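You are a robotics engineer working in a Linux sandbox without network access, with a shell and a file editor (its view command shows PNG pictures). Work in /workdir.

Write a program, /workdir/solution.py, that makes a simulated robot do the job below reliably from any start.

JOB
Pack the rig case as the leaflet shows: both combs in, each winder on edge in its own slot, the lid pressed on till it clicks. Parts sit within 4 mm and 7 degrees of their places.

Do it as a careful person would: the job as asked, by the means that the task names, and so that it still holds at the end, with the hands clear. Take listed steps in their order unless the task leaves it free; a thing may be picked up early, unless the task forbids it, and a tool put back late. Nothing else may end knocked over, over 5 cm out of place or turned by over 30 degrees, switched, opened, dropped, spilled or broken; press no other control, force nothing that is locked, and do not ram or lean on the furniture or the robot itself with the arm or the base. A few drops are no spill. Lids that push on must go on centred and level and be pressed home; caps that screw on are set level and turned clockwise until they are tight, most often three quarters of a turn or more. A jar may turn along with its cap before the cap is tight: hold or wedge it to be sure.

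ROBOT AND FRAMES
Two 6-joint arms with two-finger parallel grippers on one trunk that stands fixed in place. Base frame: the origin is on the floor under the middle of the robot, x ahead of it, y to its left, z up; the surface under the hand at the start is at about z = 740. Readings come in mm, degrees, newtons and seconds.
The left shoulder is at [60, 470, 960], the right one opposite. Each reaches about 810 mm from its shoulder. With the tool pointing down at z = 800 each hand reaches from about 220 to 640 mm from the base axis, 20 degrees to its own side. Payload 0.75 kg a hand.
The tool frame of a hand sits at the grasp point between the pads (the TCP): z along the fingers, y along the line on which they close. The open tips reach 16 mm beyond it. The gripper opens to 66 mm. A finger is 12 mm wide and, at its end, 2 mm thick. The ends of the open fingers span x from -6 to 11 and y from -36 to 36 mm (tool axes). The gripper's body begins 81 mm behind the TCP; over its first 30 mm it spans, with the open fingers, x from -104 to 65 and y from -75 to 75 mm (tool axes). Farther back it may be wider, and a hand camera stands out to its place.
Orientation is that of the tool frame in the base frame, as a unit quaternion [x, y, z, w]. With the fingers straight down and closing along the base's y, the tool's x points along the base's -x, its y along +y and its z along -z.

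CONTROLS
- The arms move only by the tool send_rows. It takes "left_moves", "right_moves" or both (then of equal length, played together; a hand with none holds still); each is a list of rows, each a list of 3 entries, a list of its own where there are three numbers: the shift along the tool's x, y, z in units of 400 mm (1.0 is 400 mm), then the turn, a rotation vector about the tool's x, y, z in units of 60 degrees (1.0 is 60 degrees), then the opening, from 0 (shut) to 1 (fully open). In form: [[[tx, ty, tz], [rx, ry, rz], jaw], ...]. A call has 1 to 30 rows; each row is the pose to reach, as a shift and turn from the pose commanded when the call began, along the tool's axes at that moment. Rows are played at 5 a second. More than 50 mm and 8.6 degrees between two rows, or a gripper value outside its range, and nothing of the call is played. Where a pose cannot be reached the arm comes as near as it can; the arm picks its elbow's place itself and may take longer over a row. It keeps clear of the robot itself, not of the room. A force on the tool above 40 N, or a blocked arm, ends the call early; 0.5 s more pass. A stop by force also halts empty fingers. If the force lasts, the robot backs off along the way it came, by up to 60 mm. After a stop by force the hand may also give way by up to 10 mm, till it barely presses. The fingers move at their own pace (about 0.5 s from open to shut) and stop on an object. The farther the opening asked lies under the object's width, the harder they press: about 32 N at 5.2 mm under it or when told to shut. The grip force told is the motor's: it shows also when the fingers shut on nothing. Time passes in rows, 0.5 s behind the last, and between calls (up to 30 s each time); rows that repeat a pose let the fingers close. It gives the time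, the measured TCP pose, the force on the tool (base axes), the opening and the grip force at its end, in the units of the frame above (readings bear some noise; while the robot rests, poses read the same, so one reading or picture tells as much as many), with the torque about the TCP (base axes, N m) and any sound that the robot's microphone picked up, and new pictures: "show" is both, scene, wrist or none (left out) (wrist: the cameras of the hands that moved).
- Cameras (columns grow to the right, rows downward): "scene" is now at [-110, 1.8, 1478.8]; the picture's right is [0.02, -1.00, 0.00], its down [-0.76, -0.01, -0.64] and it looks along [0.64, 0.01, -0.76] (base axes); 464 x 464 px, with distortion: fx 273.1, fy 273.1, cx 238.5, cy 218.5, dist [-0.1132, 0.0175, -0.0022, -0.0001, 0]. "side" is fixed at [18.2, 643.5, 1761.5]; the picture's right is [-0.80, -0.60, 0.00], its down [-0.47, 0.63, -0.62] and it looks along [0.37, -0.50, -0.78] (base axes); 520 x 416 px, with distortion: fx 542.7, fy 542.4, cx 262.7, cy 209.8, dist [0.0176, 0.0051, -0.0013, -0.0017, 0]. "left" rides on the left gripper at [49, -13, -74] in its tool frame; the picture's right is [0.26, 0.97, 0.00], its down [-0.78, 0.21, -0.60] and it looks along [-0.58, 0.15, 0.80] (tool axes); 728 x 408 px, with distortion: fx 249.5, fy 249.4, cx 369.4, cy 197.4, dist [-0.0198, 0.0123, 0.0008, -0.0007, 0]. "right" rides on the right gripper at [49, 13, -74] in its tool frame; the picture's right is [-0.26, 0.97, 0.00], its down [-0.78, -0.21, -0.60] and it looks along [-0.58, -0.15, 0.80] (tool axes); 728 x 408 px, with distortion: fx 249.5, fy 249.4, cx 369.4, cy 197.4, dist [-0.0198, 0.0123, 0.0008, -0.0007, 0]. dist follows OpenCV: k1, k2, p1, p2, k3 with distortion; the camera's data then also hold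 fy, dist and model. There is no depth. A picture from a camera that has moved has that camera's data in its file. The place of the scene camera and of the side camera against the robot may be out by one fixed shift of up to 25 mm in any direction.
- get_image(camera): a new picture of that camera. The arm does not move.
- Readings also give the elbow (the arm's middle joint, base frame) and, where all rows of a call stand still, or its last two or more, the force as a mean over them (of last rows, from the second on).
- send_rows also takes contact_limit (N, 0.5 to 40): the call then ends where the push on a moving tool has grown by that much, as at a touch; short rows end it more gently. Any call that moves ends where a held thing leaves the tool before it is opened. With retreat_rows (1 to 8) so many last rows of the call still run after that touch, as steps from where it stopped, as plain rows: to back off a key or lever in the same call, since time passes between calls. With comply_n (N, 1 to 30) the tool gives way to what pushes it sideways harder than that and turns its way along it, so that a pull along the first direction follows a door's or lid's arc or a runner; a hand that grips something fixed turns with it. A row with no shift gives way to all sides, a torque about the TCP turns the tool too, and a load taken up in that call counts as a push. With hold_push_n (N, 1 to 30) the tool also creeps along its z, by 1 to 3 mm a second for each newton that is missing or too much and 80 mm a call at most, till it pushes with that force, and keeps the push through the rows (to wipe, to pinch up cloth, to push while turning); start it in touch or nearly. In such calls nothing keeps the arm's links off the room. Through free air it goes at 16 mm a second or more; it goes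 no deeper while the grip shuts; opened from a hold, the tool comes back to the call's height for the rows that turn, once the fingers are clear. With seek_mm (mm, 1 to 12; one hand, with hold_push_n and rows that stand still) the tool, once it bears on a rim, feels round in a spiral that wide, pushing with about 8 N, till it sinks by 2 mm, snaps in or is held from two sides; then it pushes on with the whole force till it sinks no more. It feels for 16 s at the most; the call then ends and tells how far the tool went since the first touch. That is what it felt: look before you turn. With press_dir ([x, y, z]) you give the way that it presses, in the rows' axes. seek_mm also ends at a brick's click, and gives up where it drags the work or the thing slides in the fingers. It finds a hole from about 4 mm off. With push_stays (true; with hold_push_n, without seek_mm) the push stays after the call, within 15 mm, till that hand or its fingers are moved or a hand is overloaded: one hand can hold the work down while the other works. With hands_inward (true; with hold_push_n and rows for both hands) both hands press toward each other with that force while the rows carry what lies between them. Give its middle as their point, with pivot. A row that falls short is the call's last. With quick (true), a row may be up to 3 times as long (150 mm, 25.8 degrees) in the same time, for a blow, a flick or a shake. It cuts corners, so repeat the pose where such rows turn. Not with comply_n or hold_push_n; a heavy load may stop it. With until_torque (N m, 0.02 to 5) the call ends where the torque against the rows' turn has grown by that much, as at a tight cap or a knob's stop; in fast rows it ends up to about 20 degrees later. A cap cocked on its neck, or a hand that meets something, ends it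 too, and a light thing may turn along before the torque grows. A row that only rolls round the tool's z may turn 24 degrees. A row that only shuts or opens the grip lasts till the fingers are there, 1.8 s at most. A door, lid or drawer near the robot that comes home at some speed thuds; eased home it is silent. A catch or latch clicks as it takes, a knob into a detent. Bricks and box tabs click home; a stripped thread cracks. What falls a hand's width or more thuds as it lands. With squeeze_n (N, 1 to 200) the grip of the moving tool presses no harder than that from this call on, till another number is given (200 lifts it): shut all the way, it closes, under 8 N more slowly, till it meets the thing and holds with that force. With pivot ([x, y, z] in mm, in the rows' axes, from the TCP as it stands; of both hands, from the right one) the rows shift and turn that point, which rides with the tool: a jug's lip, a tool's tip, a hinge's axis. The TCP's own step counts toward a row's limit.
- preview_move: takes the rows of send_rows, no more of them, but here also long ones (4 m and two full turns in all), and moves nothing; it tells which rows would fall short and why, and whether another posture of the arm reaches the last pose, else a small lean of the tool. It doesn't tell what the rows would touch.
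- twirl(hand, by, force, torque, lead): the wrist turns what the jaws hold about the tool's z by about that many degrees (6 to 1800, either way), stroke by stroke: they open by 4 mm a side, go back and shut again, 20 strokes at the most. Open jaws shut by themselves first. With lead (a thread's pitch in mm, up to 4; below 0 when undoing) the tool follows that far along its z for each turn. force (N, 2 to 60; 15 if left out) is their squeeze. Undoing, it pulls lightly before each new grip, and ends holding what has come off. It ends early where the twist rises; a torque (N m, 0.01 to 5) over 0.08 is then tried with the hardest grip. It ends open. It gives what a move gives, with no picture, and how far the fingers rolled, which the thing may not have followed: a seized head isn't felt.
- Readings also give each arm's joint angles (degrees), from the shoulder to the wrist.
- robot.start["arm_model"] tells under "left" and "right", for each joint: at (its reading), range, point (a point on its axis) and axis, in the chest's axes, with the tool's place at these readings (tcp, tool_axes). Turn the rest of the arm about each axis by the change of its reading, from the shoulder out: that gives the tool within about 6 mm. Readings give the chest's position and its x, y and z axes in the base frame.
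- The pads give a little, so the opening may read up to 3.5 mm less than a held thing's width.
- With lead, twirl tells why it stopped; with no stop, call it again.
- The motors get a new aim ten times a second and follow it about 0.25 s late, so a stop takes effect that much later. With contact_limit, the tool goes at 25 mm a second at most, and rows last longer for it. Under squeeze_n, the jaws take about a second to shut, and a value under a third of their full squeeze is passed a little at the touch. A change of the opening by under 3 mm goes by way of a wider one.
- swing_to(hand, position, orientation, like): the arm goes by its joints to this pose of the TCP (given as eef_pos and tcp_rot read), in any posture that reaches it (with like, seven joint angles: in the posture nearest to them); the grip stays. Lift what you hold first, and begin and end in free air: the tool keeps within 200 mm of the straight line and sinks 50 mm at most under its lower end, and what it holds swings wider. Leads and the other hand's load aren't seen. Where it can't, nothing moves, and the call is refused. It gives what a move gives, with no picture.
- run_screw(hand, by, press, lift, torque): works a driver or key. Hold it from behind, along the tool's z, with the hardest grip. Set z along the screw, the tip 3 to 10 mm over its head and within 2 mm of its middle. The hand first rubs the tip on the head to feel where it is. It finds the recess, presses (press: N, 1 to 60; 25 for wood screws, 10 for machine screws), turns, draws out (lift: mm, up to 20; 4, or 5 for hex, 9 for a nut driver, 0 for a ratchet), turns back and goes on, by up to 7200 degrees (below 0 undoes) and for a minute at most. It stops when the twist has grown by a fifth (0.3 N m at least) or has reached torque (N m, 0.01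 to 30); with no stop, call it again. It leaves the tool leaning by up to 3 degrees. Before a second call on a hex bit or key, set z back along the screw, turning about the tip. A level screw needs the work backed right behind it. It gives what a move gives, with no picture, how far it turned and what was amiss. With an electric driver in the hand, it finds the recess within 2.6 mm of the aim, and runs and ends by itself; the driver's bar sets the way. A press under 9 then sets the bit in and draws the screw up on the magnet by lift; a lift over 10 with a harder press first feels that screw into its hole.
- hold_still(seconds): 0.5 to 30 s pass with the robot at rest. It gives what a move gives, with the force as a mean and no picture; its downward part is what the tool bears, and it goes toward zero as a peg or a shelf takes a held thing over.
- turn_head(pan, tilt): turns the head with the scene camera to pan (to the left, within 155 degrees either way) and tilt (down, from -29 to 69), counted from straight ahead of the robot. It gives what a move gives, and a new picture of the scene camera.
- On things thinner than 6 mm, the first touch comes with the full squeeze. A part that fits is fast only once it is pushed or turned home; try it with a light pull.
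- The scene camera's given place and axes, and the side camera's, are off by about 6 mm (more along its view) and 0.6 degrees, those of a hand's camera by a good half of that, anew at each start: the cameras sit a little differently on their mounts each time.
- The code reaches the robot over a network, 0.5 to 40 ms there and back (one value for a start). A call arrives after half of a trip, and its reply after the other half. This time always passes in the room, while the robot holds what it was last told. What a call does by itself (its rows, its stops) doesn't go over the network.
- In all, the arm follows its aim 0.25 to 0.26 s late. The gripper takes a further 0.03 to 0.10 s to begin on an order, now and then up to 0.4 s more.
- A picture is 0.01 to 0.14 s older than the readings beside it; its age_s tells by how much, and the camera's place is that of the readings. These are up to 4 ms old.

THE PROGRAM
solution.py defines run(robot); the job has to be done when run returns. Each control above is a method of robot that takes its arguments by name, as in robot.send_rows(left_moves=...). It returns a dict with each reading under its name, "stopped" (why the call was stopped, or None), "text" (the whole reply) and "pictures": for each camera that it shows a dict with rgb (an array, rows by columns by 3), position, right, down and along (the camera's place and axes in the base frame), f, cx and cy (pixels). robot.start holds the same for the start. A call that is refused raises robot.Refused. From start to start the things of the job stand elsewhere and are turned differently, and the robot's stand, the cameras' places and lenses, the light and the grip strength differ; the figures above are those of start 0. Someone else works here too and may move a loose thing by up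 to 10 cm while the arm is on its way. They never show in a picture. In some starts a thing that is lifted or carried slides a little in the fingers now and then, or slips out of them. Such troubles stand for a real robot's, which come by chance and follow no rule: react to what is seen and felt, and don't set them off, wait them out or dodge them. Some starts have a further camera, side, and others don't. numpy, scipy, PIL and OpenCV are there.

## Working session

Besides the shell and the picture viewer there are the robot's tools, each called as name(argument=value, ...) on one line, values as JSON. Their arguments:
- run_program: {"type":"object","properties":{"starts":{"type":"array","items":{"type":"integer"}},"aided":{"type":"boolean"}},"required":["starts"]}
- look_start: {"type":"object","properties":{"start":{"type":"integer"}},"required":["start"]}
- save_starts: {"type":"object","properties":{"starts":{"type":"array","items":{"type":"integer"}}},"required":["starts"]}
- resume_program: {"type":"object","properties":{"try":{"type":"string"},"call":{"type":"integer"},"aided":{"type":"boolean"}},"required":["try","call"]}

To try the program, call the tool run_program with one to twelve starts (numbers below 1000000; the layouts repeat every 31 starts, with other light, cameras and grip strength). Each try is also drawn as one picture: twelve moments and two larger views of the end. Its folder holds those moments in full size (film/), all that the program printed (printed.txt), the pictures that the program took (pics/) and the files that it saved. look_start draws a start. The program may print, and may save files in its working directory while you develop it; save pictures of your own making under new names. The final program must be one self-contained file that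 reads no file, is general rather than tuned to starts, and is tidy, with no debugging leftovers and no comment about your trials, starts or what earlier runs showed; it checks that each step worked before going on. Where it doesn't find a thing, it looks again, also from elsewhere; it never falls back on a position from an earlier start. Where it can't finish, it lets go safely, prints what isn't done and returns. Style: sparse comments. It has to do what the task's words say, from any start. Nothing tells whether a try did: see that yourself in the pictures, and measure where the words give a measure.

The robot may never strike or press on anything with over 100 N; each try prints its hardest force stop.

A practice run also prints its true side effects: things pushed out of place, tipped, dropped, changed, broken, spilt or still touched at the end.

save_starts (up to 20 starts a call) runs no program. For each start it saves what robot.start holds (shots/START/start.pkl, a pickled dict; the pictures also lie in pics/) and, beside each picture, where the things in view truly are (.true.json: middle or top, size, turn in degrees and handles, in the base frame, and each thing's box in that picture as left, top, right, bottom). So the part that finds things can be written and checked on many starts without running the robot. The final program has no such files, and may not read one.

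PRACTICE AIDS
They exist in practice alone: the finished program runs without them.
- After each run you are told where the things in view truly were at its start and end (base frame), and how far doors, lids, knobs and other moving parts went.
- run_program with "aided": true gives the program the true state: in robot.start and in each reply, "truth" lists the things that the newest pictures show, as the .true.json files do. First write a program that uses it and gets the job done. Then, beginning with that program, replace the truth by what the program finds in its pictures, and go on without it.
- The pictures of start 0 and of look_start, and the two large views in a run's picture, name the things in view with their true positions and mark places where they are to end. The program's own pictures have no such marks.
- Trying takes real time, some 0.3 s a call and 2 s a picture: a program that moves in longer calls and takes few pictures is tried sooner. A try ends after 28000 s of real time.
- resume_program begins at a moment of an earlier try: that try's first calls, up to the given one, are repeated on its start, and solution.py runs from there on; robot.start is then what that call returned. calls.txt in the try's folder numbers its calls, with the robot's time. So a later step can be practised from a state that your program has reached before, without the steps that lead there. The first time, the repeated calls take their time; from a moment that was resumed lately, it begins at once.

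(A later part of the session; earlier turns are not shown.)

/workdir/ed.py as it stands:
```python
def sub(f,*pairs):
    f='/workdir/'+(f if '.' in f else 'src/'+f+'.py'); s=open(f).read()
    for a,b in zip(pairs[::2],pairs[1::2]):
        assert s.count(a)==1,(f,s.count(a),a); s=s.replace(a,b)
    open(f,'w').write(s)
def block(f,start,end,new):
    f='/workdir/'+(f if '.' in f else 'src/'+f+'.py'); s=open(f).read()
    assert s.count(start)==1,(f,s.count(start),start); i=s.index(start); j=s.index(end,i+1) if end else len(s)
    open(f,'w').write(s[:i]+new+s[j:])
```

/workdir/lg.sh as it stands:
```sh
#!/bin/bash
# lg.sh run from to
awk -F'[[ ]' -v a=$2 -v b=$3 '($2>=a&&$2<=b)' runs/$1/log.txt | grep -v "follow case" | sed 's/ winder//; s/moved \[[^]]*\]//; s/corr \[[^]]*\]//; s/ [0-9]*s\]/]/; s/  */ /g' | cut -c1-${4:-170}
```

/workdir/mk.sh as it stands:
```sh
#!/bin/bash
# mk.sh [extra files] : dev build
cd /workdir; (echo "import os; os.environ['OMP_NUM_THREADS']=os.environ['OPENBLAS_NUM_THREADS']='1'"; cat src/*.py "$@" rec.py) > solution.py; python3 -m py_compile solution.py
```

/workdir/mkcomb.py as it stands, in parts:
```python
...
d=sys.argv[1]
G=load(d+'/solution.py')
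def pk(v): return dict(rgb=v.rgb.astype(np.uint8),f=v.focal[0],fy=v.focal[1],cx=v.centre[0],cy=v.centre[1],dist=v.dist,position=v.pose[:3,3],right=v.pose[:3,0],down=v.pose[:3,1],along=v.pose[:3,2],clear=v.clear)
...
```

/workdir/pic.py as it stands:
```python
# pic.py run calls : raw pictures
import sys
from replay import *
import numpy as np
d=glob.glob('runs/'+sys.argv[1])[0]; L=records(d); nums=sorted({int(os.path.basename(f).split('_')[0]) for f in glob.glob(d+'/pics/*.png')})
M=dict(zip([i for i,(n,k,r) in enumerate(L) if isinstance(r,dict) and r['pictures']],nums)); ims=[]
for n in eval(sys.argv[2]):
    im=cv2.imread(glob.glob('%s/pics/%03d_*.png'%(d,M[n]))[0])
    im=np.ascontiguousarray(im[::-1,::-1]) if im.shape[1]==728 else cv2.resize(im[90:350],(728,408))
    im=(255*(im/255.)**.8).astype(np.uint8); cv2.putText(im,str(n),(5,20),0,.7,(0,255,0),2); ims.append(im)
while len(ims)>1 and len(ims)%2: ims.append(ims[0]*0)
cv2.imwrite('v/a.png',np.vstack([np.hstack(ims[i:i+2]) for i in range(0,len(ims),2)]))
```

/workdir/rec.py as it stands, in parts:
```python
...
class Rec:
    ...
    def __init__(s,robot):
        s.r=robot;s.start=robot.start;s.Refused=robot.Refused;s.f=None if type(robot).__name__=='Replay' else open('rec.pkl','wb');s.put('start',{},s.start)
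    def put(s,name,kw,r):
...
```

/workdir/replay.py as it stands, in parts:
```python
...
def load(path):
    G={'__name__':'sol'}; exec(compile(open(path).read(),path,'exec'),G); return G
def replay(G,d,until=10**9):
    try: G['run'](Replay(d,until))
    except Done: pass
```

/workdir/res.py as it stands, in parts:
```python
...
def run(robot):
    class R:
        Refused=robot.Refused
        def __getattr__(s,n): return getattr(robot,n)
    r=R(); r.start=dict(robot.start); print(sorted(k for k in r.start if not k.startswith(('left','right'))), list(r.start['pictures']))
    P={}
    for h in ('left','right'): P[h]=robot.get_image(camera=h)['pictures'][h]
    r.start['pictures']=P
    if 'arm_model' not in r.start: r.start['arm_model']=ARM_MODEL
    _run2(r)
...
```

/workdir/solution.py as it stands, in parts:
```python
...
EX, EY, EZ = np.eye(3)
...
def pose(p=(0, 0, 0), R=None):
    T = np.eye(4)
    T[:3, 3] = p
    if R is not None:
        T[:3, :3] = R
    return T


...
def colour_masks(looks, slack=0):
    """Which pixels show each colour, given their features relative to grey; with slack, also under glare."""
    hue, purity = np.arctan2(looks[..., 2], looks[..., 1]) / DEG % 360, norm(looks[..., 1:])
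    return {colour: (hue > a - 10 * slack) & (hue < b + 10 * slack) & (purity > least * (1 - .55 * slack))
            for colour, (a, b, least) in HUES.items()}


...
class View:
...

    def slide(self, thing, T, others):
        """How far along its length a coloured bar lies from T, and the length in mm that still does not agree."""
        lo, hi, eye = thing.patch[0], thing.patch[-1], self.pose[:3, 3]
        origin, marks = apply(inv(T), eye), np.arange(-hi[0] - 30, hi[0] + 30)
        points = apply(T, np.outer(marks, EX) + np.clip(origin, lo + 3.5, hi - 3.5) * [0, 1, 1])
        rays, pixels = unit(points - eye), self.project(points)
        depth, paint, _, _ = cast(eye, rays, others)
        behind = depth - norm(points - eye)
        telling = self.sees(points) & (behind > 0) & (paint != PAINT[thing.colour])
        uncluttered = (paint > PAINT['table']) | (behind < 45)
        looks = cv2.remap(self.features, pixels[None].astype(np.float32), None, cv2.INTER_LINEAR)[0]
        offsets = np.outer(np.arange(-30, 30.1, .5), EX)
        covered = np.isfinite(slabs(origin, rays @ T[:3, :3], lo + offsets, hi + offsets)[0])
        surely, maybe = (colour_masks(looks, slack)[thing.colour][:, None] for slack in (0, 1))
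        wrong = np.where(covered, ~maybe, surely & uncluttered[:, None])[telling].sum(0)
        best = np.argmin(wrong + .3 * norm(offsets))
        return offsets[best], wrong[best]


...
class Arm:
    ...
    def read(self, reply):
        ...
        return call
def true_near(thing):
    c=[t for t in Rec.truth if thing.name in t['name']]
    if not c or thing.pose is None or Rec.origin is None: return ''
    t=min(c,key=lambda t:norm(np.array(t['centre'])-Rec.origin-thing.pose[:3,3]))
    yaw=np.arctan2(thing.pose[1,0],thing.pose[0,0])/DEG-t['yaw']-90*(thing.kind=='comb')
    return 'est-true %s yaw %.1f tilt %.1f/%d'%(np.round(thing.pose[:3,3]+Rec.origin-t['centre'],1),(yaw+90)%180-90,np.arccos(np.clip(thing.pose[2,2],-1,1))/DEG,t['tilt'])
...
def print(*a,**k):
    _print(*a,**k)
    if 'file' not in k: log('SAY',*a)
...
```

```bash
cd /workdir && ./lg.sh 020_start3110 470 570 170 | grep -v "follow case\|follow comb\| p [0-9]\|confirm" | head -70
```

```text
[471] look left n 533 share 0.83 w 66.0
[474] look right n 408 share 0.95 w 66.0
[476] look right n 502 share 0.91 w 66.0
[479] look left n 382 share 0.84 w 66.0
[479] PLAN lid at [10. -334. 26.] right home cost 7.14 face 0 pad [-12. 0. 16.2] pitch 40.0 skew [5. 0.3 8. ] goal [-0.3 -0.7 43.1] lean 0.03
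[482] look right n 379 share 0.89 w 66.0
[482] follow lid True 713 0.88 est-true [0.5 -0.2 -0.1] yaw 0.2 tilt 0.1/0
[486] look right n 233 share 0.89 w 28.9
[486] follow lid True 473 0.7 est-true [0.1 0.1 0.4] yaw 0.3 tilt 0.4/0
[488] grasp off [-1.1 -0.4 0.7 -0.2 -1. 0.2]
[491] look right n 264 share 0.83 w 11.6
[491] follow lid False 505 0.82 est-true [1.2 1.6 -0.9] yaw 0.5 tilt 5.0/2
[491] follow lid False 513 0.83 est-true [1.2 1.6 -0.9] yaw 0.5 tilt 5.0/2
[491] follow lid False 505 0.82 est-true [1.2 1.6 -0.9] yaw 0.5 tilt 5.0/2
[491] SAY lid: not seen in the hand
[494] look right n 322 share 1.0 w 11.6
[495] aligned off [-1.8 -1.2 11.8 -0.1 -0.1 0.1]
[496] look right n 302 share 0.99 w 11.6
[503] look right n 318 share 1.0 w 66.0
[503] follow lid True 698 0.88 est-true [-0.1 -0.2 -0.1] yaw 0.4 tilt 0.1/0
[503] released off [0.9 -1.2 -0.1 -0.1 0. -0.6]
[503] PLAN lid at [5.9 -301.2 24.9] right home cost 2.17 face 0 pad [0. 0. 16.2] pitch 48.0 skew [0. 0. 0.] goal [-0.3 -0.7 43.1] lean 0.03
[505] look right n 366 share 0.96 w 66.0
[505] follow lid True 766 0.91 est-true [0.1 -0.4 -0.2] yaw 0.4 tilt 0.1/0
[509] look right n 288 share 0.99 w 27.9
[509] follow lid True 500 0.84 est-true [-0.2 -0.7 -0.2] yaw 0.3 tilt 0.3/0
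[510] grasp off [0.2 -0.5 -0.7 0. -0.1 -0.3]
[512] SAY lid: slipped out of the fingers
[518] look right n 376 share 0.98 w 65.6
[518] identify lid 0.81
[518] PLAN lid at [5.8 -303.3 24.6] right home cost 4.07 face 0 pad [12. 0. 16.2] pitch 40.0 skew [-0. 0. 8.] goal [-0.3 -0.7 43.1] lean 0.03
[521] look right n 350 share 0.96 w 65.6
[521] follow lid False 711 0.89 est-true [-0.2 -0.3 -0.4] yaw -0.4 tilt 0.1/0
[521] SAY lid: not where it was
[526] look right n 484 share 0.92 w 65.6
[526] identify lid 0.78
[526] PLAN lid at [5.5 -303.8 24.8] right home cost 4.6 face 0 pad [0. 0. 16.2] pitch 48.0 skew [0. 0. 0.] goal [-0.3 -0.7 43.1] lean 0.03
[529] look right n 364 share 0.96 w 65.6
[529] follow lid True 755 0.91 est-true [-0.2 -0.2 0. ] yaw -0.3 tilt 0.1/0
[533] look right n 288 share 0.99 w 27.5
[533] follow lid True 469 0.84 est-true [-0.3 -0.3 -0.1] yaw -0.4 tilt 0.3/0
[534] grasp off [-0.2 -0.4 0.5 0.3 -0.1 0.2]
[537] look right n 326 share 0.96 w 11.6
[537] follow lid True 451 0.88 est-true [0.7 -0.9 -0. ] yaw -0.1 tilt 0.4/0
[537] held [-0. -0. 0.]
[539] look right n 390 share 0.91 w 11.6
[539] follow lid True 470 0.87 est-true [0.1 -0.1 0.5] yaw 0.0 tilt 0.7/1
[540] aligned off [-1.7 -1.6 16.6 -0.5 0. 0.1]
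[541] look right n 409 share 0.92 w 11.6
[541] follow lid True 447 0.83 est-true [-0.3 -0.4 0.4] yaw 0.1 tilt 0.5/1
[551] look right n 414 share 0.88 w 65.6
[551] follow lid True 558 0.82 est-true [-0.4 -0.3 0.1] yaw 0.1 tilt 0.2/0
[551] released off [-0.1 0.4 1. 0.1 -0.2 0. ]
[556] press 2.9 [2.4 2.6 11.5]
[557] press 4.2 [2.3 2.8 7.9]
[558] press 4.3 [1.8 2.3 4.5]
[559] press 6.8 [2.2 2.6 4.1]
[560] press 9.3 [3.3 3.4 3.9]
[561] press 11.2 [3.8 4.4 4. ]
[562] press 13.5 [5.1 5.2 4. ]
[563] EXTRA heard snap
[563] press 17.9 [5.6 5.7 3.6]
[564] press 17.9 [6.3 6.2 2.7]
[565] press 19.8 [7.2 7.5 2.7]
[566] press 22.2 [8.2 8. 2.8]
[569] look right n 424 share 0.83 w 65.6
[569] SAY The case is packed and its lid has clicked.
[570] cpu 58.58 {'locate': 3.6, 'track': 14.7, 'move': 1.2, 'look': 6.6, 'plan_move': 16.4, 'follow': 8.3}
```

```bash
cd /workdir && python3 pic.py 020_start3110 "(491,521)" && ./lg.sh 020_start3102 425 457 170 | grep -v "look \|follow case\|follow comb\| p [0-9]"; cat src/h_plan.py
```

```text
[428] follow short green True 84 0.92 est-true [-0.4 -1. 1.7] yaw 0.5 tilt 0.8/0
[428] released off [-0.5 -0.4 1.7 0.7 -0.2 0.4]
[428] PLAN short blue at [164.3 352.3 -2.3] left drag cost 65.04 face 3 pad [2.3 0.8 11.3] pitch 39.41 skew [0. 0. 0.] goal [184.3 352.3 -7.5] lean 90.0
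[433] follow short blue True 66 0.8 est-true [0.8 0.1 -0.6] yaw 0.2 tilt 101.2/101
[438] follow short blue True 73 0.99 est-true [1. 0.6 -1. ] yaw 0.1 tilt 121.0/122
[438] dragged off [-24.4 3.3 5.6 9.4 29.8 4. ]
[438] PLAN short blue at [160. 355.6 -2. ] left drag cost 60.57 face 3 pad [0.6 4.2 10.6] pitch -61.04 skew [0. 0. 0.] goal [180. 355.6 -7.5] lean 90.0
[441] follow short blue True 82 0.99 est-true [1.9 1.1 0.2] yaw -1.4 tilt 122.6/122
[446] follow short blue True 50 0.47 est-true [0.6 1.5 -0.1] yaw -0.5 tilt 105.7/106
[446] dragged off [-26.4 3.9 7.5 0.6 16.4 4.8]
[446] PLAN short blue at [153.6 359.5 -0.1] left drag cost 55.16 face 3 pad [-3.6 1.4 11.2] pitch 43.7 skew [0. 0. 0.] goal [173.6 319.5 -7.5] lean 90.0
[449] follow short blue True 58 0.81 est-true [0.7 0.6 0.9] yaw -0.3 tilt 105.3/106
[454] follow short blue True 35 0.8 est-true [1.6 0.8 1. ] yaw -1.3 tilt 124.0/129
[454] dragged off [-30. 40.3 8.6 2.6 34.1 13.1]
[454] PLAN short blue at [143.6 359.8 1. ] left drag cost 25.04 face 3 pad [-0.7 4.8 10.3] pitch -59.81 skew [0. 0. 0.] goal [178.6 359.8 -7.5] lean 90.0
[457] follow short blue True 56 0.95 est-true [0.7 2. 0.1] yaw -1.1 tilt 124.5/129


# ---------------------------------------------------------------- choosing a grasp

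Plan = collections.namedtuple('Plan', 'cost arm face grasp span held purpose goal')
HOVER = 55.


def girth(thing, face):
    """Half the width between the fingers and half the height, for a grasp from that face."""
    return thing.handle[[2, 1] if face % 2 else [1, 2]]


def grasps(thing, face):
    """Tool poses in the part's frame that take it from that face, and their costs."""
    length, top = thing.handle[0], girth(thing, face)[1]
    offsets = [-39, -13, 13, 39] if thing.kind == 'comb' else [x for x in range(-48, 49, 12) if abs(x) < length - 12]
    tools, costs = [], []
    for flip, pitch, offset, shallow in itertools.product((0, 180), range(-48, 49, 8), offsets, (0, 4)):
        lowest = (TIP - PAD)[2] * np.cos(pitch * DEG) + 5 * abs(np.sin(pitch * DEG))
        height = max(top - 7, lowest + 1.2 - top) + shallow
        if height - lowest < top - 6:
            tools.append(turn(EX, 90 * face) @ turn(EZ, flip) @ pose((offset, 0, height)) @ DOWN
                         @ turn(EY, pitch) @ pose(-PAD))
            wanted = .55 * length * np.sign(pitch + .1) * (face % 2)
            costs.append(((pitch - 20) / 24) ** 2 + ((offset - wanted) / (18 if thing.winder else 12)) ** 2 + shallow)
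    return np.array(tools), np.array(costs)


def pick_costs(arm, thing, T, face, tools, terrain):
    """For each grasp the cheapest way to make it, askew if the arm is too short for a square one."""
    width, top = girth(thing, face)
    U = turn(EX, 90 * face)
    pads = np.tile(np.eye(4), (len(tools), 1, 1))
    pads[:, :3, 3] = tools[:, :3] @ np.r_[PAD, 1]
    best, made, spans = np.full(len(tools), np.inf), tools.copy(), np.zeros(len(tools))
    resting = terrain.depth(apply(T, thing.hull), 4) + 3
    skews = [(((roll * width / 10) ** 2 / min(top, 12) + (yaw / 7) ** 2), roll, yaw)
             for roll in range(-30, 31, 5) for yaw in range(-48, 49, 8) if width * abs(np.sin(roll * DEG)) < .35 * top]
    for penalty, roll, yaw in sorted(skews):
        lift = (width + 5) * abs(np.sin(roll * DEG)) * (top < 10)
        span = (2 * width + 10 * abs(np.sin(yaw * DEG))) / np.cos(yaw * DEG)
        local = pads @ U @ pose(lift * EZ) @ turn(EZ, yaw) @ turn(EX, roll) @ inv(U) @ np.linalg.inv(pads) @ tools
        world = T @ local
        cost = penalty + np.maximum(arm.strain(world), arm.strain(shifted(world, HOVER * EZ)) / 2)
        hopeful = np.flatnonzero(cost < best)
        swung = apply(world[hopeful] @ np.linalg.inv(tools[hopeful]), thing.hull)
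        cost[hopeful] += terrain.crowding(world[hopeful], span + 10) + (terrain.depth(swung, 4) - resting).clip(0) / 2
        better = cost < best
        best[better], made[better], spans[better] = cost[better], local[better], span
    return best, made, spans


def goal_costs(arm, thing, face, tools, goals, penalties, terrain=None):
    """For each grasp the cheapest of the part's goal poses, and its cost."""
    world = goals[:, None] @ tools
    cost = penalties[:, None] + np.maximum(arm.strain(world), arm.strain(shifted(world, HOVER * EZ)) / 2)
    cost[world[..., 2, 2] > -.4] = np.inf
    if terrain:
        cost[np.isfinite(cost)] += terrain.crowding(world[np.isfinite(cost)], 2 * girth(thing, face)[0] + 6)
    return cost.min(0), goals[cost.argmin(0)]


def homes(thing):
    """The part's packed poses with their costs; a winder may go into its slot leaning a little."""
    foot, scale = -thing.half[2] * EZ * .5, 3 if thing.winder else .8
    options = [(like, (lean / scale) ** 2) for lean in range(-12, 13, 2)
               for like in thing.likes(thing.home @ about(foot, turn(EX, lean)))]
    return tuple(np.array(column) for column in zip(*options))


def free_spots(thing, face, terrain, otherwise):
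    """Poses with that face up on empty parts of the board; if there is none, the pose `otherwise`."""
    stance = turn(EZ, 90) @ turn(EX, -90 * face)
    hull = apply(stance, thing.hull)
    places = lattice((-145, -330), (95, 330), (15, 30)) @ np.eye(2, 3) - hull[:, 2].min() * EZ
    free = terrain.height(places[:, None] + hull, 20).max(1) < 1
    free &= terrain.height(places[:, None] + 1.2 * hull.clip(-70, 70)).min(1) > -1
    return np.array([pose(place) @ turn(EZ, yaw) @ stance for place in places[free] for yaw in (0, 180)] or [otherwise])


def plan_move(cell, thing, giver=None):
    """The best next move for a part: home, or first onto the board, into the other hand, or along the table."""
    terrain, plans = cell.terrain(thing), []
    face = thing.face(EZ - EY * giver.side if giver else EZ)
    upright = face % 2 == 0 if thing.winder else face == 0
    tools, base = grasps(thing, face)
    spots = free_spots(thing, face, terrain, giver.source if giver else thing.pose)
    onward = norm(spots[:, :3, 3] - thing.pose[:3, 3]) / 300 + (5 if upright or giver else 15)
    homeward = upright and thing.base.packed
    homing = {arm: goal_costs(arm, thing, face, tools, *homes(thing), terrain) for arm in cell.arms if homeward}
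    if homeward:
        onward += np.min([(arm.strain(spots[:, None] @ tools) + base + homing[arm][0]).min(1) for arm in homing], 0)
    for arm in cell.arms:
        if arm is giver:
            continue
        cost, made, spans = pick_costs(arm, thing, thing.pose, face, tools, terrain)
        if giver:
            hand = np.vstack([finger_points(2 * girth(thing, face)[0] + 16), HOUSING_POINTS])
            room = hand_distance(apply(inv(giver.tool) @ thing.pose @ made, hand), giver.width + 10)
            cost += (10 - room).clip(0) ** 2
        routes = {'aside': goal_costs(arm, thing, face, tools, spots, onward)}
        if homeward:
            routes['home'] = homing[arm]
        elif not (upright or giver):
            routes['pass'] = pass_costs(arm, thing, face, tools, terrain)
        for purpose, (ending, goals) in routes.items():
            k = np.argmin(base + cost + ending)
            plans.append(Plan(base[k] + cost[k] + ending[k], arm, face, made[k], spans[k], tools[k], purpose, goals[k]))
    if not giver and girth(thing, face)[1] < 10 and cheapest(plans).cost > 20:
        plans += drag_plans(cell, thing, face, terrain)
    best = cheapest(plans)
    if best.cost > 150:
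        raise Setback('no grasp in reach')
    return best


def pass_costs(arm, thing, face, tools, terrain):
    """As goal_costs, for holding the part out between the arms with its next face and a free end toward the other."""
    place = pose((*apply(arm.stand, 390 * EX)[:2], 85)) @ turn(EX, -45 * arm.side)
    goals = np.array([place @ turn(EZ, yaw) @ turn(EX, -90 * face) for yaw in (0, 180)])
    bottom_offered = (goals[:, 2, 2] < 0) * (2 if thing.winder or face == 2 else 40)
    cost, goals = goal_costs(arm, thing, face, tools, goals, bottom_offered, terrain)
    covered = apply(tools, PAD - np.outer([15, 70], EZ))[..., 0]
    free_end = thing.half[0] + np.maximum(covered.min(1), -covered.max(1))
    return cost + (48 - free_end).clip(0) ** 2 / 2, goals


def drag_plans(cell, thing, face, terrain):
    """Ways to slide a flat part under a fingertip to where it can be grasped."""
    (tools, base), top = grasps(thing, face), girth(thing, face)[1]
    level = turn(EZ, heading(thing.pose[:3, 0])) @ turn(EX, -90 * face)
    core = thing.hull * (1 - [8, 1, 4] / thing.half)
    lying, along = apply(thing.pose, core), thing.pose[:3, 0]
    xs = np.unique(np.clip(thing.pose[0, 3] + np.array([-25, -12, -6, 0, 6, 12, 20, 35]), TABLE_EDGE + 12, 205))
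    for x, dy in itertools.product(xs, (0, -40, 40, -100, 100, -170, 170, -250, 250)):
        goal = shifted(level, (x, thing.pose[1, 3] + dy, 0))
        ground = terrain.height(apply(goal, core))
        goal[2, 3] = ground.max() + top
        offset = gap(thing.pose, goal)[:3]
        swept = lying + np.linspace(0, offset * [1, 1, 0], 30)[:, None]
        free = terrain.depth(swept, 0).max() < terrain.depth(lying, 0) + 1 and abs(goal[1, 3]) < 410 - thing.half[0]
        if free and np.ptp(ground) < 1 and norm(offset[:2]) > 3 * max(1, -offset[2]):
            cost = min((pick_costs(arm, thing, goal, face, tools, terrain)[0] + base).min() for arm in cell.arms)
            spot = thing.pose[:3, 3] + along * thing.half[0] * np.clip(offset @ along / 300, -.35, .35) + top * EZ
            effort, arm, tool = plan_touch(cell, terrain, spot, -10 * EZ, offset - 10 * EZ)
            grasp = inv(thing.pose) @ tool
            yield Plan(8 + norm(offset) / 50 + cost + effort / 2, arm, face, grasp, 0, grasp, 'drag', goal)


def plan_aside(cell, arm):
    """A free place on the board for what the hand holds."""
    thing, terrain = arm.load, cell.terrain()
    face = thing.face(-arm.tool[:3, 2])
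    spots = free_spots(thing, face, terrain, arm.source)
    way = norm(spots[:, :3, 3] - thing.pose[:3, 3]) / 100 - 2 * spots[:, :3, 0] @ thing.pose[:3, 0]
    cost = way + arm.strain(spots @ inv(arm.grip))
    if not np.isfinite(cost).any():
        raise Setback('no free place in reach')
    return spots[cost.argmin()]


def plan_touch(cell, terrain, spot, *ways):
    """The cost, the arm and the pose of its shut fingers on a point, from where they can push these ways."""
    options = []
    for arm in cell.arms:
        tools = arm.leanings(spot) @ DOWN @ pose(-TIP)
        tools[:, :3, 3] += tools[:, :3, 0] * np.clip(30 * tools[:, 2, :1], -5, 5)
        cost = sum(arm.strain(shifted(tools, way)) for way in (HOVER * EZ, *ways)) + 8 * (1 + tools[:, 2, 2])
        cost += terrain.crowding(shifted(tools, 2 * EZ), 0) + 4 * abs(tools[:, 2, 1]) + .5 * (arm in cell.parked)
        options.append((cost.min(), arm, tools[cost.argmin()]))
    return cheapest(options)
```

View /workdir/v/a.png

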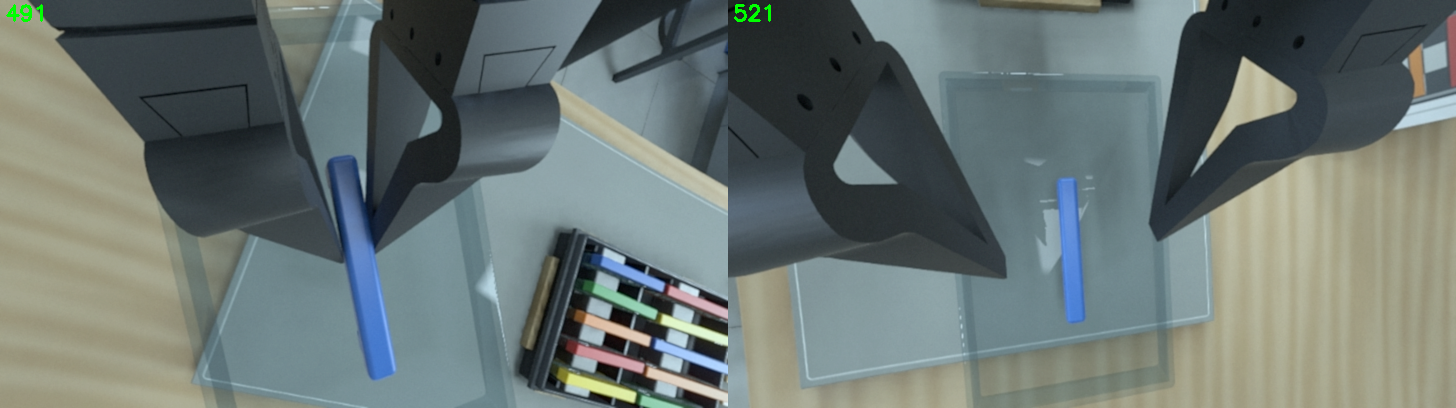

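```bash
cd /workdir && python3 pic.py 020_start3102 "(433,438,446,454,462,469)" && ./lg.sh 019_start64 0 900 170 | grep -v "look \|follow case\|follow comb\| p [0-9]" | grep -A14 "PLAN short blue" | head -70; grep -n "^2 \|^ 2 " -A3 tab.txt | head -20; cat src/e_arm.py | sed -n 1,186p
```

```text
[414] PLAN short blue at [163.5 351.2 -0.6] left aside cost 67.04 face 3 pad [-12. 0. 3.8] pitch 48.0 skew [-0. -0. -48.] goal [-130. 90. 4.5] lean 90.0
[418] follow short blue True 94 0.84 est-true [0.8 0.1 0.2] yaw -0.5 tilt 100.3/101
[422] follow short blue True 180 0.95 est-true [0.9 0.1 0.1] yaw -0.4 tilt 100.9/101
[424] grasp off [-2.1 1.4 -2.1 0.8 -0.1 0.3]
[425] SAY short blue: the fingers missed it
[427] move left err [-2.4 1.9 -6.9 -0. 0.8 0.2] dq*10 [1.3 1.4 7.7 -3.9 -2.8 -1.6] q [-34. 63. 42. 34. 56. 117.]
[429] confirm long red 171 0.97
[429] confirm long yellow 134 0.92
[429] confirm short red 52 0.90
[429] confirm short orange 55 0.98
[429] confirm short green 51 0.88
[432] confirm long orange 93 0.70
[432] confirm long green 95 0.78
[436] confirm short yellow 141 0.95
[439] confirm long blue 116 0.83
[439] PLAN short blue at [163.9 351.1 -0.9] left aside cost 70.65 face 3 pad [-12. 0. 3.8] pitch 48.0 skew [-0. -0. -48.] goal [-130. 90. 4.5] lean 90.0
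[440] SAY short blue: the arm fell short
[441] move left err [3.6 -0.7 7.5 -0.2 -0.5 0.3] dq*10 [0.7 10.5 -33.4 -2.4 16.1 8.3] q [-34. 63. 31. 32. 65. 124.]
[445] confirm long red 138 0.82
[445] confirm long yellow 73 0.66
[447] confirm long orange 122 0.73
[447] confirm long green 87 0.81
[447] confirm long blue 173 0.93
[447] confirm short red 86 0.79
[447] confirm short orange 129 0.84
[447] confirm short green 121 0.63
[450] confirm long yellow 165 0.96
[450] confirm short yellow 33 0.70
[453] confirm short green 95 0.84
[453] PLAN short blue at [163.9 351.1 -0.9] left pass cost 73.0 face 3 pad [0. 0. 3.8] pitch 40.0 skew [-4.7 2.1 -48. ] goal [-107.3 159.3 85. ] lean 45.0
[456] follow short blue False 1 0.01 est-true [-14.1 -11.9 6.1] yaw 40.6 tilt 100.9/90
[456] SAY short blue: not where it was
[461] identify short blue 0.74
[464] confirm long red 142 0.85
[464] confirm long yellow 76 0.63
[466] confirm long orange 126 0.74
[466] confirm long green 92 0.73
[466] confirm long blue 178 0.95
[466] confirm short red 99 0.78
[466] confirm short orange 140 0.87
[466] confirm short green 111 0.61
[469] confirm long yellow 160 0.91
[469] confirm short yellow 37 0.77
[472] confirm short green 91 0.84
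[472] PLAN short blue at [179. 364.4 -4.1] left pass cost 5.92 face 1 pad [-24. 0. 3.6] pitch 32.0 skew [0. -0. -8.] goal [-107.3 159.3 85. ] lean 45.0
[475] follow short blue True 92 0.91 est-true [1.5 1.3 2.2] yaw -0.6 tilt 91.6/90
[479] follow short blue True 106 0.75 est-true [1.8 1.1 2.3] yaw 0.0 tilt 91.6/90
[481] grasp off [-0.2 0.8 -0.1 -0.4 -1.7 0.8]
[484] follow short blue True 4 0.04 est-true [0.9 0.4 2. ] yaw 0.0 tilt 91.6/91
[484] held [-0. -1. -1.]
[487] follow short blue True 90 0.92 est-true [0.1 0.6 1. ] yaw 2.7 tilt 45.4/137
[487] PLAN short blue at [-105.9 159.6 82. ] right home cost 0.69 face 0 pad [12. -0. 8.] pitch 8.0 skew [0. 0. 0.] goal [-51.9 -69.1 22. ] lean 0.1
[489] follow short blue True 45 0.96 est-true [-0.1 1.4 -0.1] yaw -1.0 tilt 45.5/137
[493] follow short blue True 58 0.91 est-true [-0.8 0.7 1.4] yaw -1.0 tilt 45.4/137
[495] grasp off [0.1 -0.1 0.5 -0.3 -2.1 3.2]
[500] follow short blue True 45 0.71 est-true [-0.4 0.1 0.2] yaw -1.3 tilt 45.3/135
[500] held [0. 1. 0.]
[502] follow short blue True 66 0.67 est-true [-0.5 -1.3 -0.7] yaw -0.1 tilt 1.8/179
[503] aligned off [0.2 -0.3 28.7 0.1 -0.1 0.1]
[504] follow short blue True 70 0.88 est-true [-0.5 0.9 0.8] yaw -0.0 tilt 1.0/180
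[515] follow short blue True 81 0.98 est-true [-0.3 1.2 0.6] yaw 0.3 tilt 0.4/180
[515] released off [-0.4 1.3 0.6 0.3 -0.2 0.4]
[517] confirm long red 146 0.84
[517] confirm long orange 44 0.70
[517] confirm long yellow 103 0.69
[517] confirm long blue 80 0.87


# ---------------------------------------------------------------- an arm

class Setback(Exception):
    """A step did not work; the part has to be looked at and tried anew."""


class Arm:
    """One arm: its readings, its last command, and a running estimate of where its tool truly is.

    The estimate's state is a shift (3), joint offsets (6), a twist of the tool (6) and a local rest (6)."""

    BODY_FRONT = 163.
    LOCAL = spread(.7, .15)
    JITTER = spread(.15, .05)
    SAG = np.array([0, 0, .25, 0, .05, 0]) * DEG
    FRICTION = np.array([.13, 1.3, .38, .14, .24, .22]) * DEG
    BOUNDS = np.array([[-120, -60, 26, -115, 13, -170], [120, 69, 160, 115, 120, 170]]) * DEG
    COMFORT = np.array([[-100, -40, 48, -85, 28, -160], [100, 61, 140, 85, 108, 160]]) * DEG

    def __init__(self, start, name):
        self.name = name
        self.side = 1 if name == 'left' else -1
        self.kin = Kinematics(start['arm_model'][name], np.array(start['chest position'], float))
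        self.read(start)
        self.aim, self.jaw, self.in_step = self.q.copy(), WIDE, False
        self.way = np.zeros(6)
        self.trim = np.zeros((2, 6))
        self.stand = np.eye(4)
        self.forget()
        self.mount = self.told_mount = inv(self.kin.forward(self.q)) @ View(start['pictures'][name]).pose
        self.mount_share, self.calibrated = 0., False
        self.load = self.grip = self.source = None
        self.mishaps = []

    def forget(self):
        deviations = np.r_[[15, 15, 5], np.array([1, .8, 1, 2, 2, 2]) * DEG, [.5] * 3, [.25 * DEG] * 3, np.zeros(6)]
        self.state, self.cov, self.anchor = np.zeros(21), np.diag(deviations ** 2), self.q.copy()
        self.cov[15:, 15:] = self.LOCAL

    def read(self, reply):
        q = self.kin.angles(reply[self.name + '_joint angles'])
        told = pose(reply[self.name + '_eef_pos'], Rotation.from_quat(reply[self.name + '_tcp_rot']).as_matrix())
        J, rounding = self.kin.jacobian(q), (.04 * DEG) ** 2
        rest = gap(self.kin.forward(q), told)
        self.q = q + rounding * J.T @ np.linalg.solve(rounding * J @ J.T + spread(.07, .05), rest)
        self.width = reply[self.name + '_grip_width']
        self.force = np.array(reply[self.name + '_ft_force'])

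    def memory(self, q):
        return np.exp(-norm((q - self.anchor) * [1, 1, 1, .5, .5, .3]) / (120 * DEG))

    def tool_at(self, q):
        x = self.state
        T = self.stand @ self.kin.forward(q + x[3:9]) @ pose(x[9:12], rot(x[12:15]))
        return nudged(shifted(T, x[:3]), x[15:] * self.memory(q))

    @property
    def tool(self):
        return self.tool_at(self.q)

    def rough_joints(self, tools):
        x = self.state
        return self.kin.inverse(inv(self.stand) @ pose(-x[:3]) @ tools @ inv(pose(x[9:12], rot(x[12:15])))) - x[3:9]

    def joints(self, tool):
        """The readings at which the tool truly has this pose."""
        q = self.rough_joints(tool)
        if not np.isnan(q).any():
            q = self.rough_joints(nudged(tool, -self.state[15:] * self.memory(q)))
        if not ((q > self.BOUNDS[0] - 6 * DEG) & (q < self.BOUNDS[1] + 4 * DEG)).all():
            raise Setback('out of reach')
        return q

    def strain(self, tools):
        """A cost for each tool pose: near the ends of the arm's range, the robot's body, or an earlier mishap."""
        q = self.rough_joints(tools)
        used = np.nan_to_num((q[..., None, :] - self.COMFORT) / (self.BOUNDS - self.COMFORT), nan=2).clip(0)
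        room = apply(inv(shifted(self.stand, self.state[:3])) @ tools, HAND_CORNERS)[..., 0].min(-1) - self.BODY_FRONT
        cost = np.where(used < 1, 4 * used ** 2, np.inf).sum((-1, -2))
        cost += np.where(room > 0, 10 * (1 - room / 20).clip(0) ** 2, np.inf)
        return cost + sum(3 * np.exp(-(norm(np.nan_to_num(q) - mishap) / (20 * DEG)) ** 2) for mishap in self.mishaps)

    def leanings(self, point):
        """Frames at a point, turned all round and leaning more and more toward this arm."""
        sideways = unit(np.cross(point - apply(self.stand, self.kin.shoulder), EZ))
        return np.array([pose(point) @ turn(sideways, lean) @ turn(EZ, yaw)
                         for lean in range(0, 61, 10) for yaw in range(0, 360, 20)])

    def camera_prior(self, doubt):
        """Brings the estimate to the present posture; gives the camera's pose, its sensitivity and its covariance."""
        keep = self.memory(self.q)
        fade = np.r_[np.ones(15), np.full(6, keep)]
        self.state, self.cov, self.anchor = self.state * fade, self.cov * np.outer(fade, fade), self.q.copy()
        self.cov[15:, 15:] += (1 - keep ** 2 + doubt) * self.LOCAL
        tool, J = self.tool, self.kin.jacobian(self.q + self.state[3:9])
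        camera = tool @ self.mount
        L = lever(camera[:3, 3] - tool[:3, 3])
        H = L @ np.c_[np.eye(6, 3), twice(self.stand) @ J, twice(tool), np.eye(6)]
        return camera, H, H @ self.cov @ H.T + L @ self.JITTER @ L.T

    def absorb(self, H, prior, fit):
        """Takes in a fit of the camera against the fixed scene."""
        blend = self.cov @ H.T @ np.linalg.inv(np.eye(6) + fit.info @ prior)
        self.state = self.state - blend @ fit.pull
        cov = self.cov - blend @ fit.info @ H @ self.cov
        self.cov = (cov + cov.T) / 2

    def find_mount(self, view):
        """Places the camera on the hand by the outline of the fingers, if this picture shows it best so far."""
        view.pose = self.told_mount
        fit = view.fit(finger_edges(self.width).moved, view.pose[:3, 3], spread([2.8, 2.8, 4.8], .25, view.pose))
        if fit.share > max(self.mount_share, .6):
            mount = inv(fit.motion) @ view.pose
            if norm(gap(mount, self.mount)) > 1:
                self.forget()
            self.mount, self.mount_share = mount, fit.share

    def lag(self, q, way):
        """How far the joints rest from their command after last turning `way` (-1 to 1 each)."""
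        lag = self.SAG - way * self.FRICTION + (1 - way) / 2 * self.trim[0] + (1 + way) / 2 * self.trim[1]
        reach = self.kin.upper * np.sin(q[1] + self.kin.bend) + self.kin.fore * np.sin(q[1] + q[2])
        lag[1] += .003 * DEG * reach
        return lag

    def astray(self, aim):
        """Whether the joints rest farther from a command than sag, friction and the push on the tool explain."""
        excess = (abs(self.q - aim - self.lag(self.q, np.zeros(6))) - self.FRICTION).clip(0)
        return norm(excess) > (3 + .1 * abs(self.force[2])) * DEG

    def aims(self, path):
        """Commands, a row each, that make the readings follow a path in spite of sag and friction."""
        aims, before = [self.aim], self.q
        for q in path:
            self.way = np.clip(self.way + (q - before) / (self.FRICTION * .04 + .015 * DEG), -1, 1)
            aim = np.clip(q - self.lag(q, self.way), *(self.kin.limits + [.3 * DEG, -.3 * DEG]).T)
            aims += list(np.linspace(aims[-1], aim, int(self.strides(aims[-1], aim)) + 2)[1:])
            before = q
        return aims[1:]

    def shift_for(self, offset, point):
        """The shift of the command that moves a point of the hand by `offset`, given the joints' play."""
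        J, offset = self.kin.jacobian(self.aim), offset @ self.stand[:3, :3]
        effect = (lever((point - self.tool[:3, 3]) @ self.stand[:3, :3]) @ J)[:3]
        extra = lattice((-4, -4, -4), (4, 4, 2), (.25, .25, 1))
        lead = self.way * self.FRICTION + (offset + extra) @ np.linalg.inv(J)[:, :3].T
        miss = (lead - np.clip(lead, -self.FRICTION, self.FRICTION)) @ effect.T - offset
        return offset + extra[np.argmin(miss ** 2 @ [1, 1, .15] + extra ** 2 @ [.015, .015, .03])]

    def learn_lag(self, before, gain):
        turned = (self.q - before) * self.way
        surprise = np.clip(self.q - self.aim - self.lag(self.q, self.way), -.6 * DEG, .6 * DEG)
        for j in np.flatnonzero((abs(self.way) > .8) & (turned > -.05 * DEG)):
            k = int(self.way[j] > 0)
            self.trim[k, j] = np.clip(self.trim[k, j] + gain * surprise[j], -DEG, DEG)

    def rows(self, aims):
        start = inv(self.kin.forward(self.aim))
        steps = [start @ self.kin.forward(q) for q in aims]
        return [[np.round(T[:3, 3] / 400, 7).tolist(), np.round(rotvec(T) / (60 * DEG), 7).tolist(), self.jaw / WIDE]
                for T in steps]

    def strides(self, a, b):
        """The length of a move between two postures, in longest rows."""
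        twist = self.kin.jacobian((a + b) / 2) @ (b - a)
        return max(norm(twist[:3]) / 48, norm(twist[3:]) / (8.3 * DEG), abs(b - a).max() / (12 * DEG))

    def paced(self, postures, pace):
        """A path from here through the postures at up to `pace` strides a row, easing in and out."""
        postures = np.array([self.q, *postures])
        marks = np.cumsum([0] + [self.strides(a, b) + 1e-6 for a, b in zip(postures, postures[1:])])
        count = np.arange(1, marks[-1] / pace + 3)
        speed = np.minimum(np.minimum(count, count[::-1]) / 3, 1)
        at = np.cumsum(speed) / speed.sum() * marks[-1]
        return list(np.transpose([np.interp(at, marks, joint) for joint in postures.T]))

    def line(self, start, end):
        twist = gap(start, end)
        steps = int(norm(twist[:3]) / 6 + norm(twist[3:]) / (3 * DEG)) + 1
        return [self.joints(nudged(start, twist * (k + 1) / steps)) for k in range(steps)]

    def outline(self):
        """Points of the hand and of its load, in the tool's frame."""
        load = [apply(self.grip, self.load.hull)] if self.load else []
        return np.vstack([finger_points(self.width), HOUSING_POINTS, *load])
```

View /workdir/v/a.png

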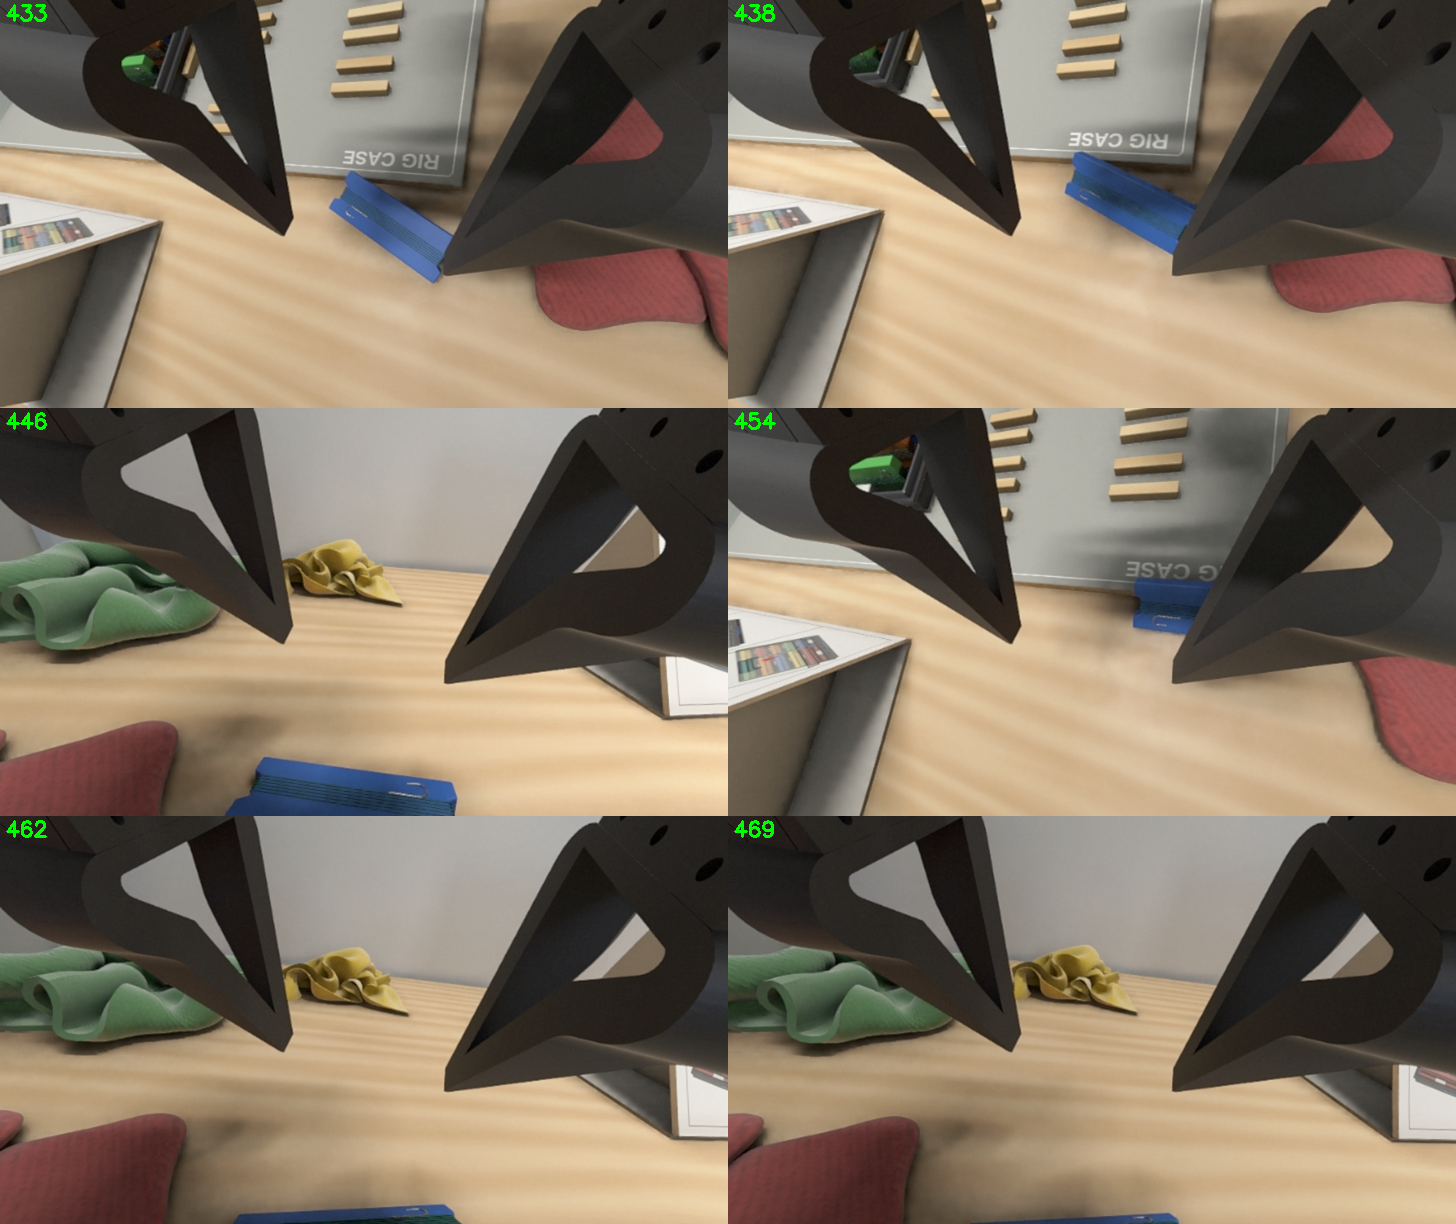

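```bash
cd /workdir && PYTHONPATH=. python3 - <<'EOF'
from ed import *
sub('h_plan',"""            spot = thing.pose[:3, 3] + along * thing.half[0] * np.clip(offset @ along / 300, -.35, .35) + top * EZ
""","""            ahead, downhill = np.clip(offset @ along / 300, -.35, .35), -5 * along[2]
            spot = thing.pose[:3, 3] + along * thing.half[0] * np.clip(ahead + downhill, -.55, .55) + top * EZ
""")
EOF
cat > tslide.py <<'EOF'
import sys,pickle,inspect,textwrap
from replay import *
import numpy as np
d=sys.argv[1]
G=load(d+'/solution.py'); s=open(d+'/solution.py').read()
i=s.index('    def slide('); j=s.index('return offsets[best], wrong[best]',i)+34
code=textwrap.dedent(s[i:j]).replace('def slide','def slide2').replace('colour_masks(looks, slack)[thing.colour][:, None] for slack in (0, 1)','colour_masks(looks*(.65+.35*slack), slack)[thing.colour][:, None] for slack in (0, 1)')
exec(code,G); f0=G['View'].slide; n=[0]
def slide(v,thing,T,others):
    a=f0(v,thing,T,others); b=G['slide2'](v,thing,T,others); n[0]+=1
    if max(a[1],b[1])>7 or max(abs(a[0][0]),abs(b[0][0]))>3:
        p=thing.pose; thing.pose=T; print(d[5:],getattr(v,'n',None),thing.name,'old',a[0][0],a[1],'new',b[0][0],b[1],'fit',v.last.matched,round(v.last.share,2),G['true_near'](thing),flush=True); thing.pose=p
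    return a
G['View'].slide=slide; G['_print']=lambda *a,**k:None
replay(G,d); print(d,'total',n[0])
EOF
export OMP_NUM_THREADS=1; (ls -d runs/020_start* runs/019_start* runs/018_start* | grep -v png | LOGF=/dev/null xargs -P2 -n1 python3 tslide.py > /tmp/tslide.txt 2>&1 &) ; ./mk.sh
```

```text
(no output)
```

resume_program(try="020_start3102", call=428, aided=true)

```text
start 3102: the program ran to its end; ended at 652 s after 0 calls; force stops 0; side effects: none; picture: runs/021_start3102/film.png
truly, at the start (base frame, mm): slotted comb middle [311.0, -110.0, 755.0], turned -178.0 degrees; long red winder middle [474.0, 157.0, 767.0], turned -90.0 degrees; long yellow winder middle [520.0, 157.0, 767.0], turned -90.0 degrees; long blue winder middle [344.0, 156.0, 767.0], turned 121.0 degrees; long orange winder middle [652.0, 57.0, 755.0], turned -90.0 degrees; long green winder middle [428.0, 157.0, 767.0], turned -90.0 degrees; slotted comb middle [630.0, -126.0, 760.0], turned 6.0 degrees; short blue winder middle [670.0, 196.0, 751.0], turned -116.0 degrees; short green winder middle [600.0, 35.0, 767.0], turned -90.0 degrees; short orange winder middle [375.0, -170.0, 767.0], turned 103.0 degrees; short red winder middle [375.0, 57.0, 767.0], turned 17.0 degrees; short yellow winder middle [508.0, 35.0, 767.0], turned -90.0 degrees; case lid middle [480.0, -444.0, 777.0], turned -21.0 degrees; rig case middle [507.0, -155.0, 764.0], turned -90.0 degrees; case kit board middle [482.0, -155.0, 750.0], turned -90.0 degrees; case leaflet middle [799.0, -237.0, 873.0], turned -89.0 degrees
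truly, at the end (base frame, mm): slotted comb middle [508.0, -110.0, 764.0], turned -90.0 degrees; long red winder middle [456.0, -110.0, 774.0], turned -90.0 degrees; long yellow winder middle [481.0, -111.0, 774.0], turned -91.0 degrees; long blue winder middle [508.0, -108.0, 774.0], turned 88.0 degrees; long orange winder middle [533.0, -110.0, 774.0], turned 89.0 degrees; long green winder middle [559.0, -110.0, 774.0], turned -90.0 degrees; slotted comb middle [507.0, -224.0, 764.0], turned -90.0 degrees; short blue winder middle [670.0, 196.0, 751.0], turned -116.0 degrees; short green winder middle [481.0, -224.0, 774.0], turned -90.0 degrees; short orange winder middle [507.0, -225.0, 774.0], turned 90.0 degrees; short red winder middle [533.0, -224.0, 774.0], turned 91.0 degrees; short yellow winder middle [558.0, -223.0, 774.0], turned -89.0 degrees; case lid middle [480.0, -444.0, 777.0], turned -21.0 degrees; rig case middle [507.0, -155.0, 764.0], turned -90.0 degrees; case kit board middle [482.0, -155.0, 750.0], turned -90.0 degrees; case leaflet middle [799.0, -237.0, 873.0], turned -89.0 degrees
CRASH 
                 ~~~^^^^^^^^^^^^^^^^^^^
  File "solution.py", line 772, in __init__
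    self.mount = self.told_mount = inv(self.kin.forward(self.q)) @ View(start['pictures'][name]).pose
                                                                        ~~~~~~~~~~~~~~~~~^^^^^^
KeyError: 'left'
```

```bash
cd /workdir && PYTHONPATH=. python3 - <<'EOF'
from ed import *
sub('rec.py',"        s.r=robot;s.start=robot.start;","""        for h in ('left','right'):
            if h not in robot.start['pictures']: robot.start['pictures'][h]=robot.get_image(camera=h)['pictures'][h]
        s.r=robot;s.start=robot.start;""")
EOF
./mk.sh
```

```text
(no output)
```

resume_program(try="020_start3102", call=428, aided=true)

```text
start 3102: the program ran to its end; ended at 1641 s after 592 calls; force stops 0; side effects: none; picture: runs/022_start3102/film.png
truly, at the start (base frame, mm): slotted comb middle [311.0, -110.0, 755.0], turned -178.0 degrees; long red winder middle [474.0, 157.0, 767.0], turned -90.0 degrees; long yellow winder middle [520.0, 157.0, 767.0], turned -90.0 degrees; long blue winder middle [344.0, 156.0, 767.0], turned 121.0 degrees; long orange winder middle [652.0, 57.0, 755.0], turned -90.0 degrees; long green winder middle [428.0, 157.0, 767.0], turned -90.0 degrees; slotted comb middle [630.0, -126.0, 760.0], turned 6.0 degrees; short blue winder middle [670.0, 196.0, 751.0], turned -116.0 degrees; short green winder middle [600.0, 35.0, 767.0], turned -90.0 degrees; short orange winder middle [375.0, -170.0, 767.0], turned 103.0 degrees; short red winder middle [375.0, 57.0, 767.0], turned 17.0 degrees; short yellow winder middle [508.0, 35.0, 767.0], turned -90.0 degrees; case lid middle [480.0, -444.0, 777.0], turned -21.0 degrees; rig case middle [507.0, -155.0, 764.0], turned -90.0 degrees; case kit board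 middle [482.0, -155.0, 750.0], turned -90.0 degrees; case leaflet middle [799.0, -237.0, 873.0], turned -89.0 degrees
truly, at the end (base frame, mm): slotted comb middle [507.0, -109.0, 764.0], turned -90.0 degrees; long red winder middle [454.0, -111.0, 774.0], turned -90.0 degrees; long yellow winder middle [481.0, -108.0, 774.0], turned 90.0 degrees; long blue winder middle [506.0, -109.0, 774.0], turned 90.0 degrees; long orange winder middle [533.0, -110.0, 774.0], turned -90.0 degrees; long green winder middle [559.0, -109.0, 774.0], turned -90.0 degrees; slotted comb middle [507.0, -224.0, 764.0], turned -90.0 degrees; short blue winder middle [455.0, -223.0, 774.0], turned -90.0 degrees; short green winder middle [481.0, -224.0, 774.0], turned 90.0 degrees; short orange winder middle [507.0, -224.0, 774.0], turned -90.0 degrees; short red winder middle [532.0, -224.0, 774.0], turned -90.0 degrees; short yellow winder middle [559.0, -223.0, 774.0], turned 90.0 degrees; case lid middle [507.0, -155.0, 795.0], turned 90.0 degrees; red boot sock middle [527.0, 394.0, 745.0], its own corners (two of the hem, then the upper outer ends) [[708.0, 350.0, 748.0], [534.0, 478.0, 743.0], [334.0, 378.0, 743.0], [370.0, 315.0, 752.0]], the middle of its top edge [555.0, 383.0, 746.0], 100% lying open; red boot sock middle [527.0, 331.0, 743.0], its own corners (two of the hem, then the upper outer ends) [[708.0, 287.0, 746.0], [533.0, 415.0, 741.0], [333.0, 316.0, 742.0], [370.0, 250.0, 746.0]], the middle of its top edge [555.0, 319.0, 742.0], 100% lying open
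The case is packed and its lid has clicked.
```

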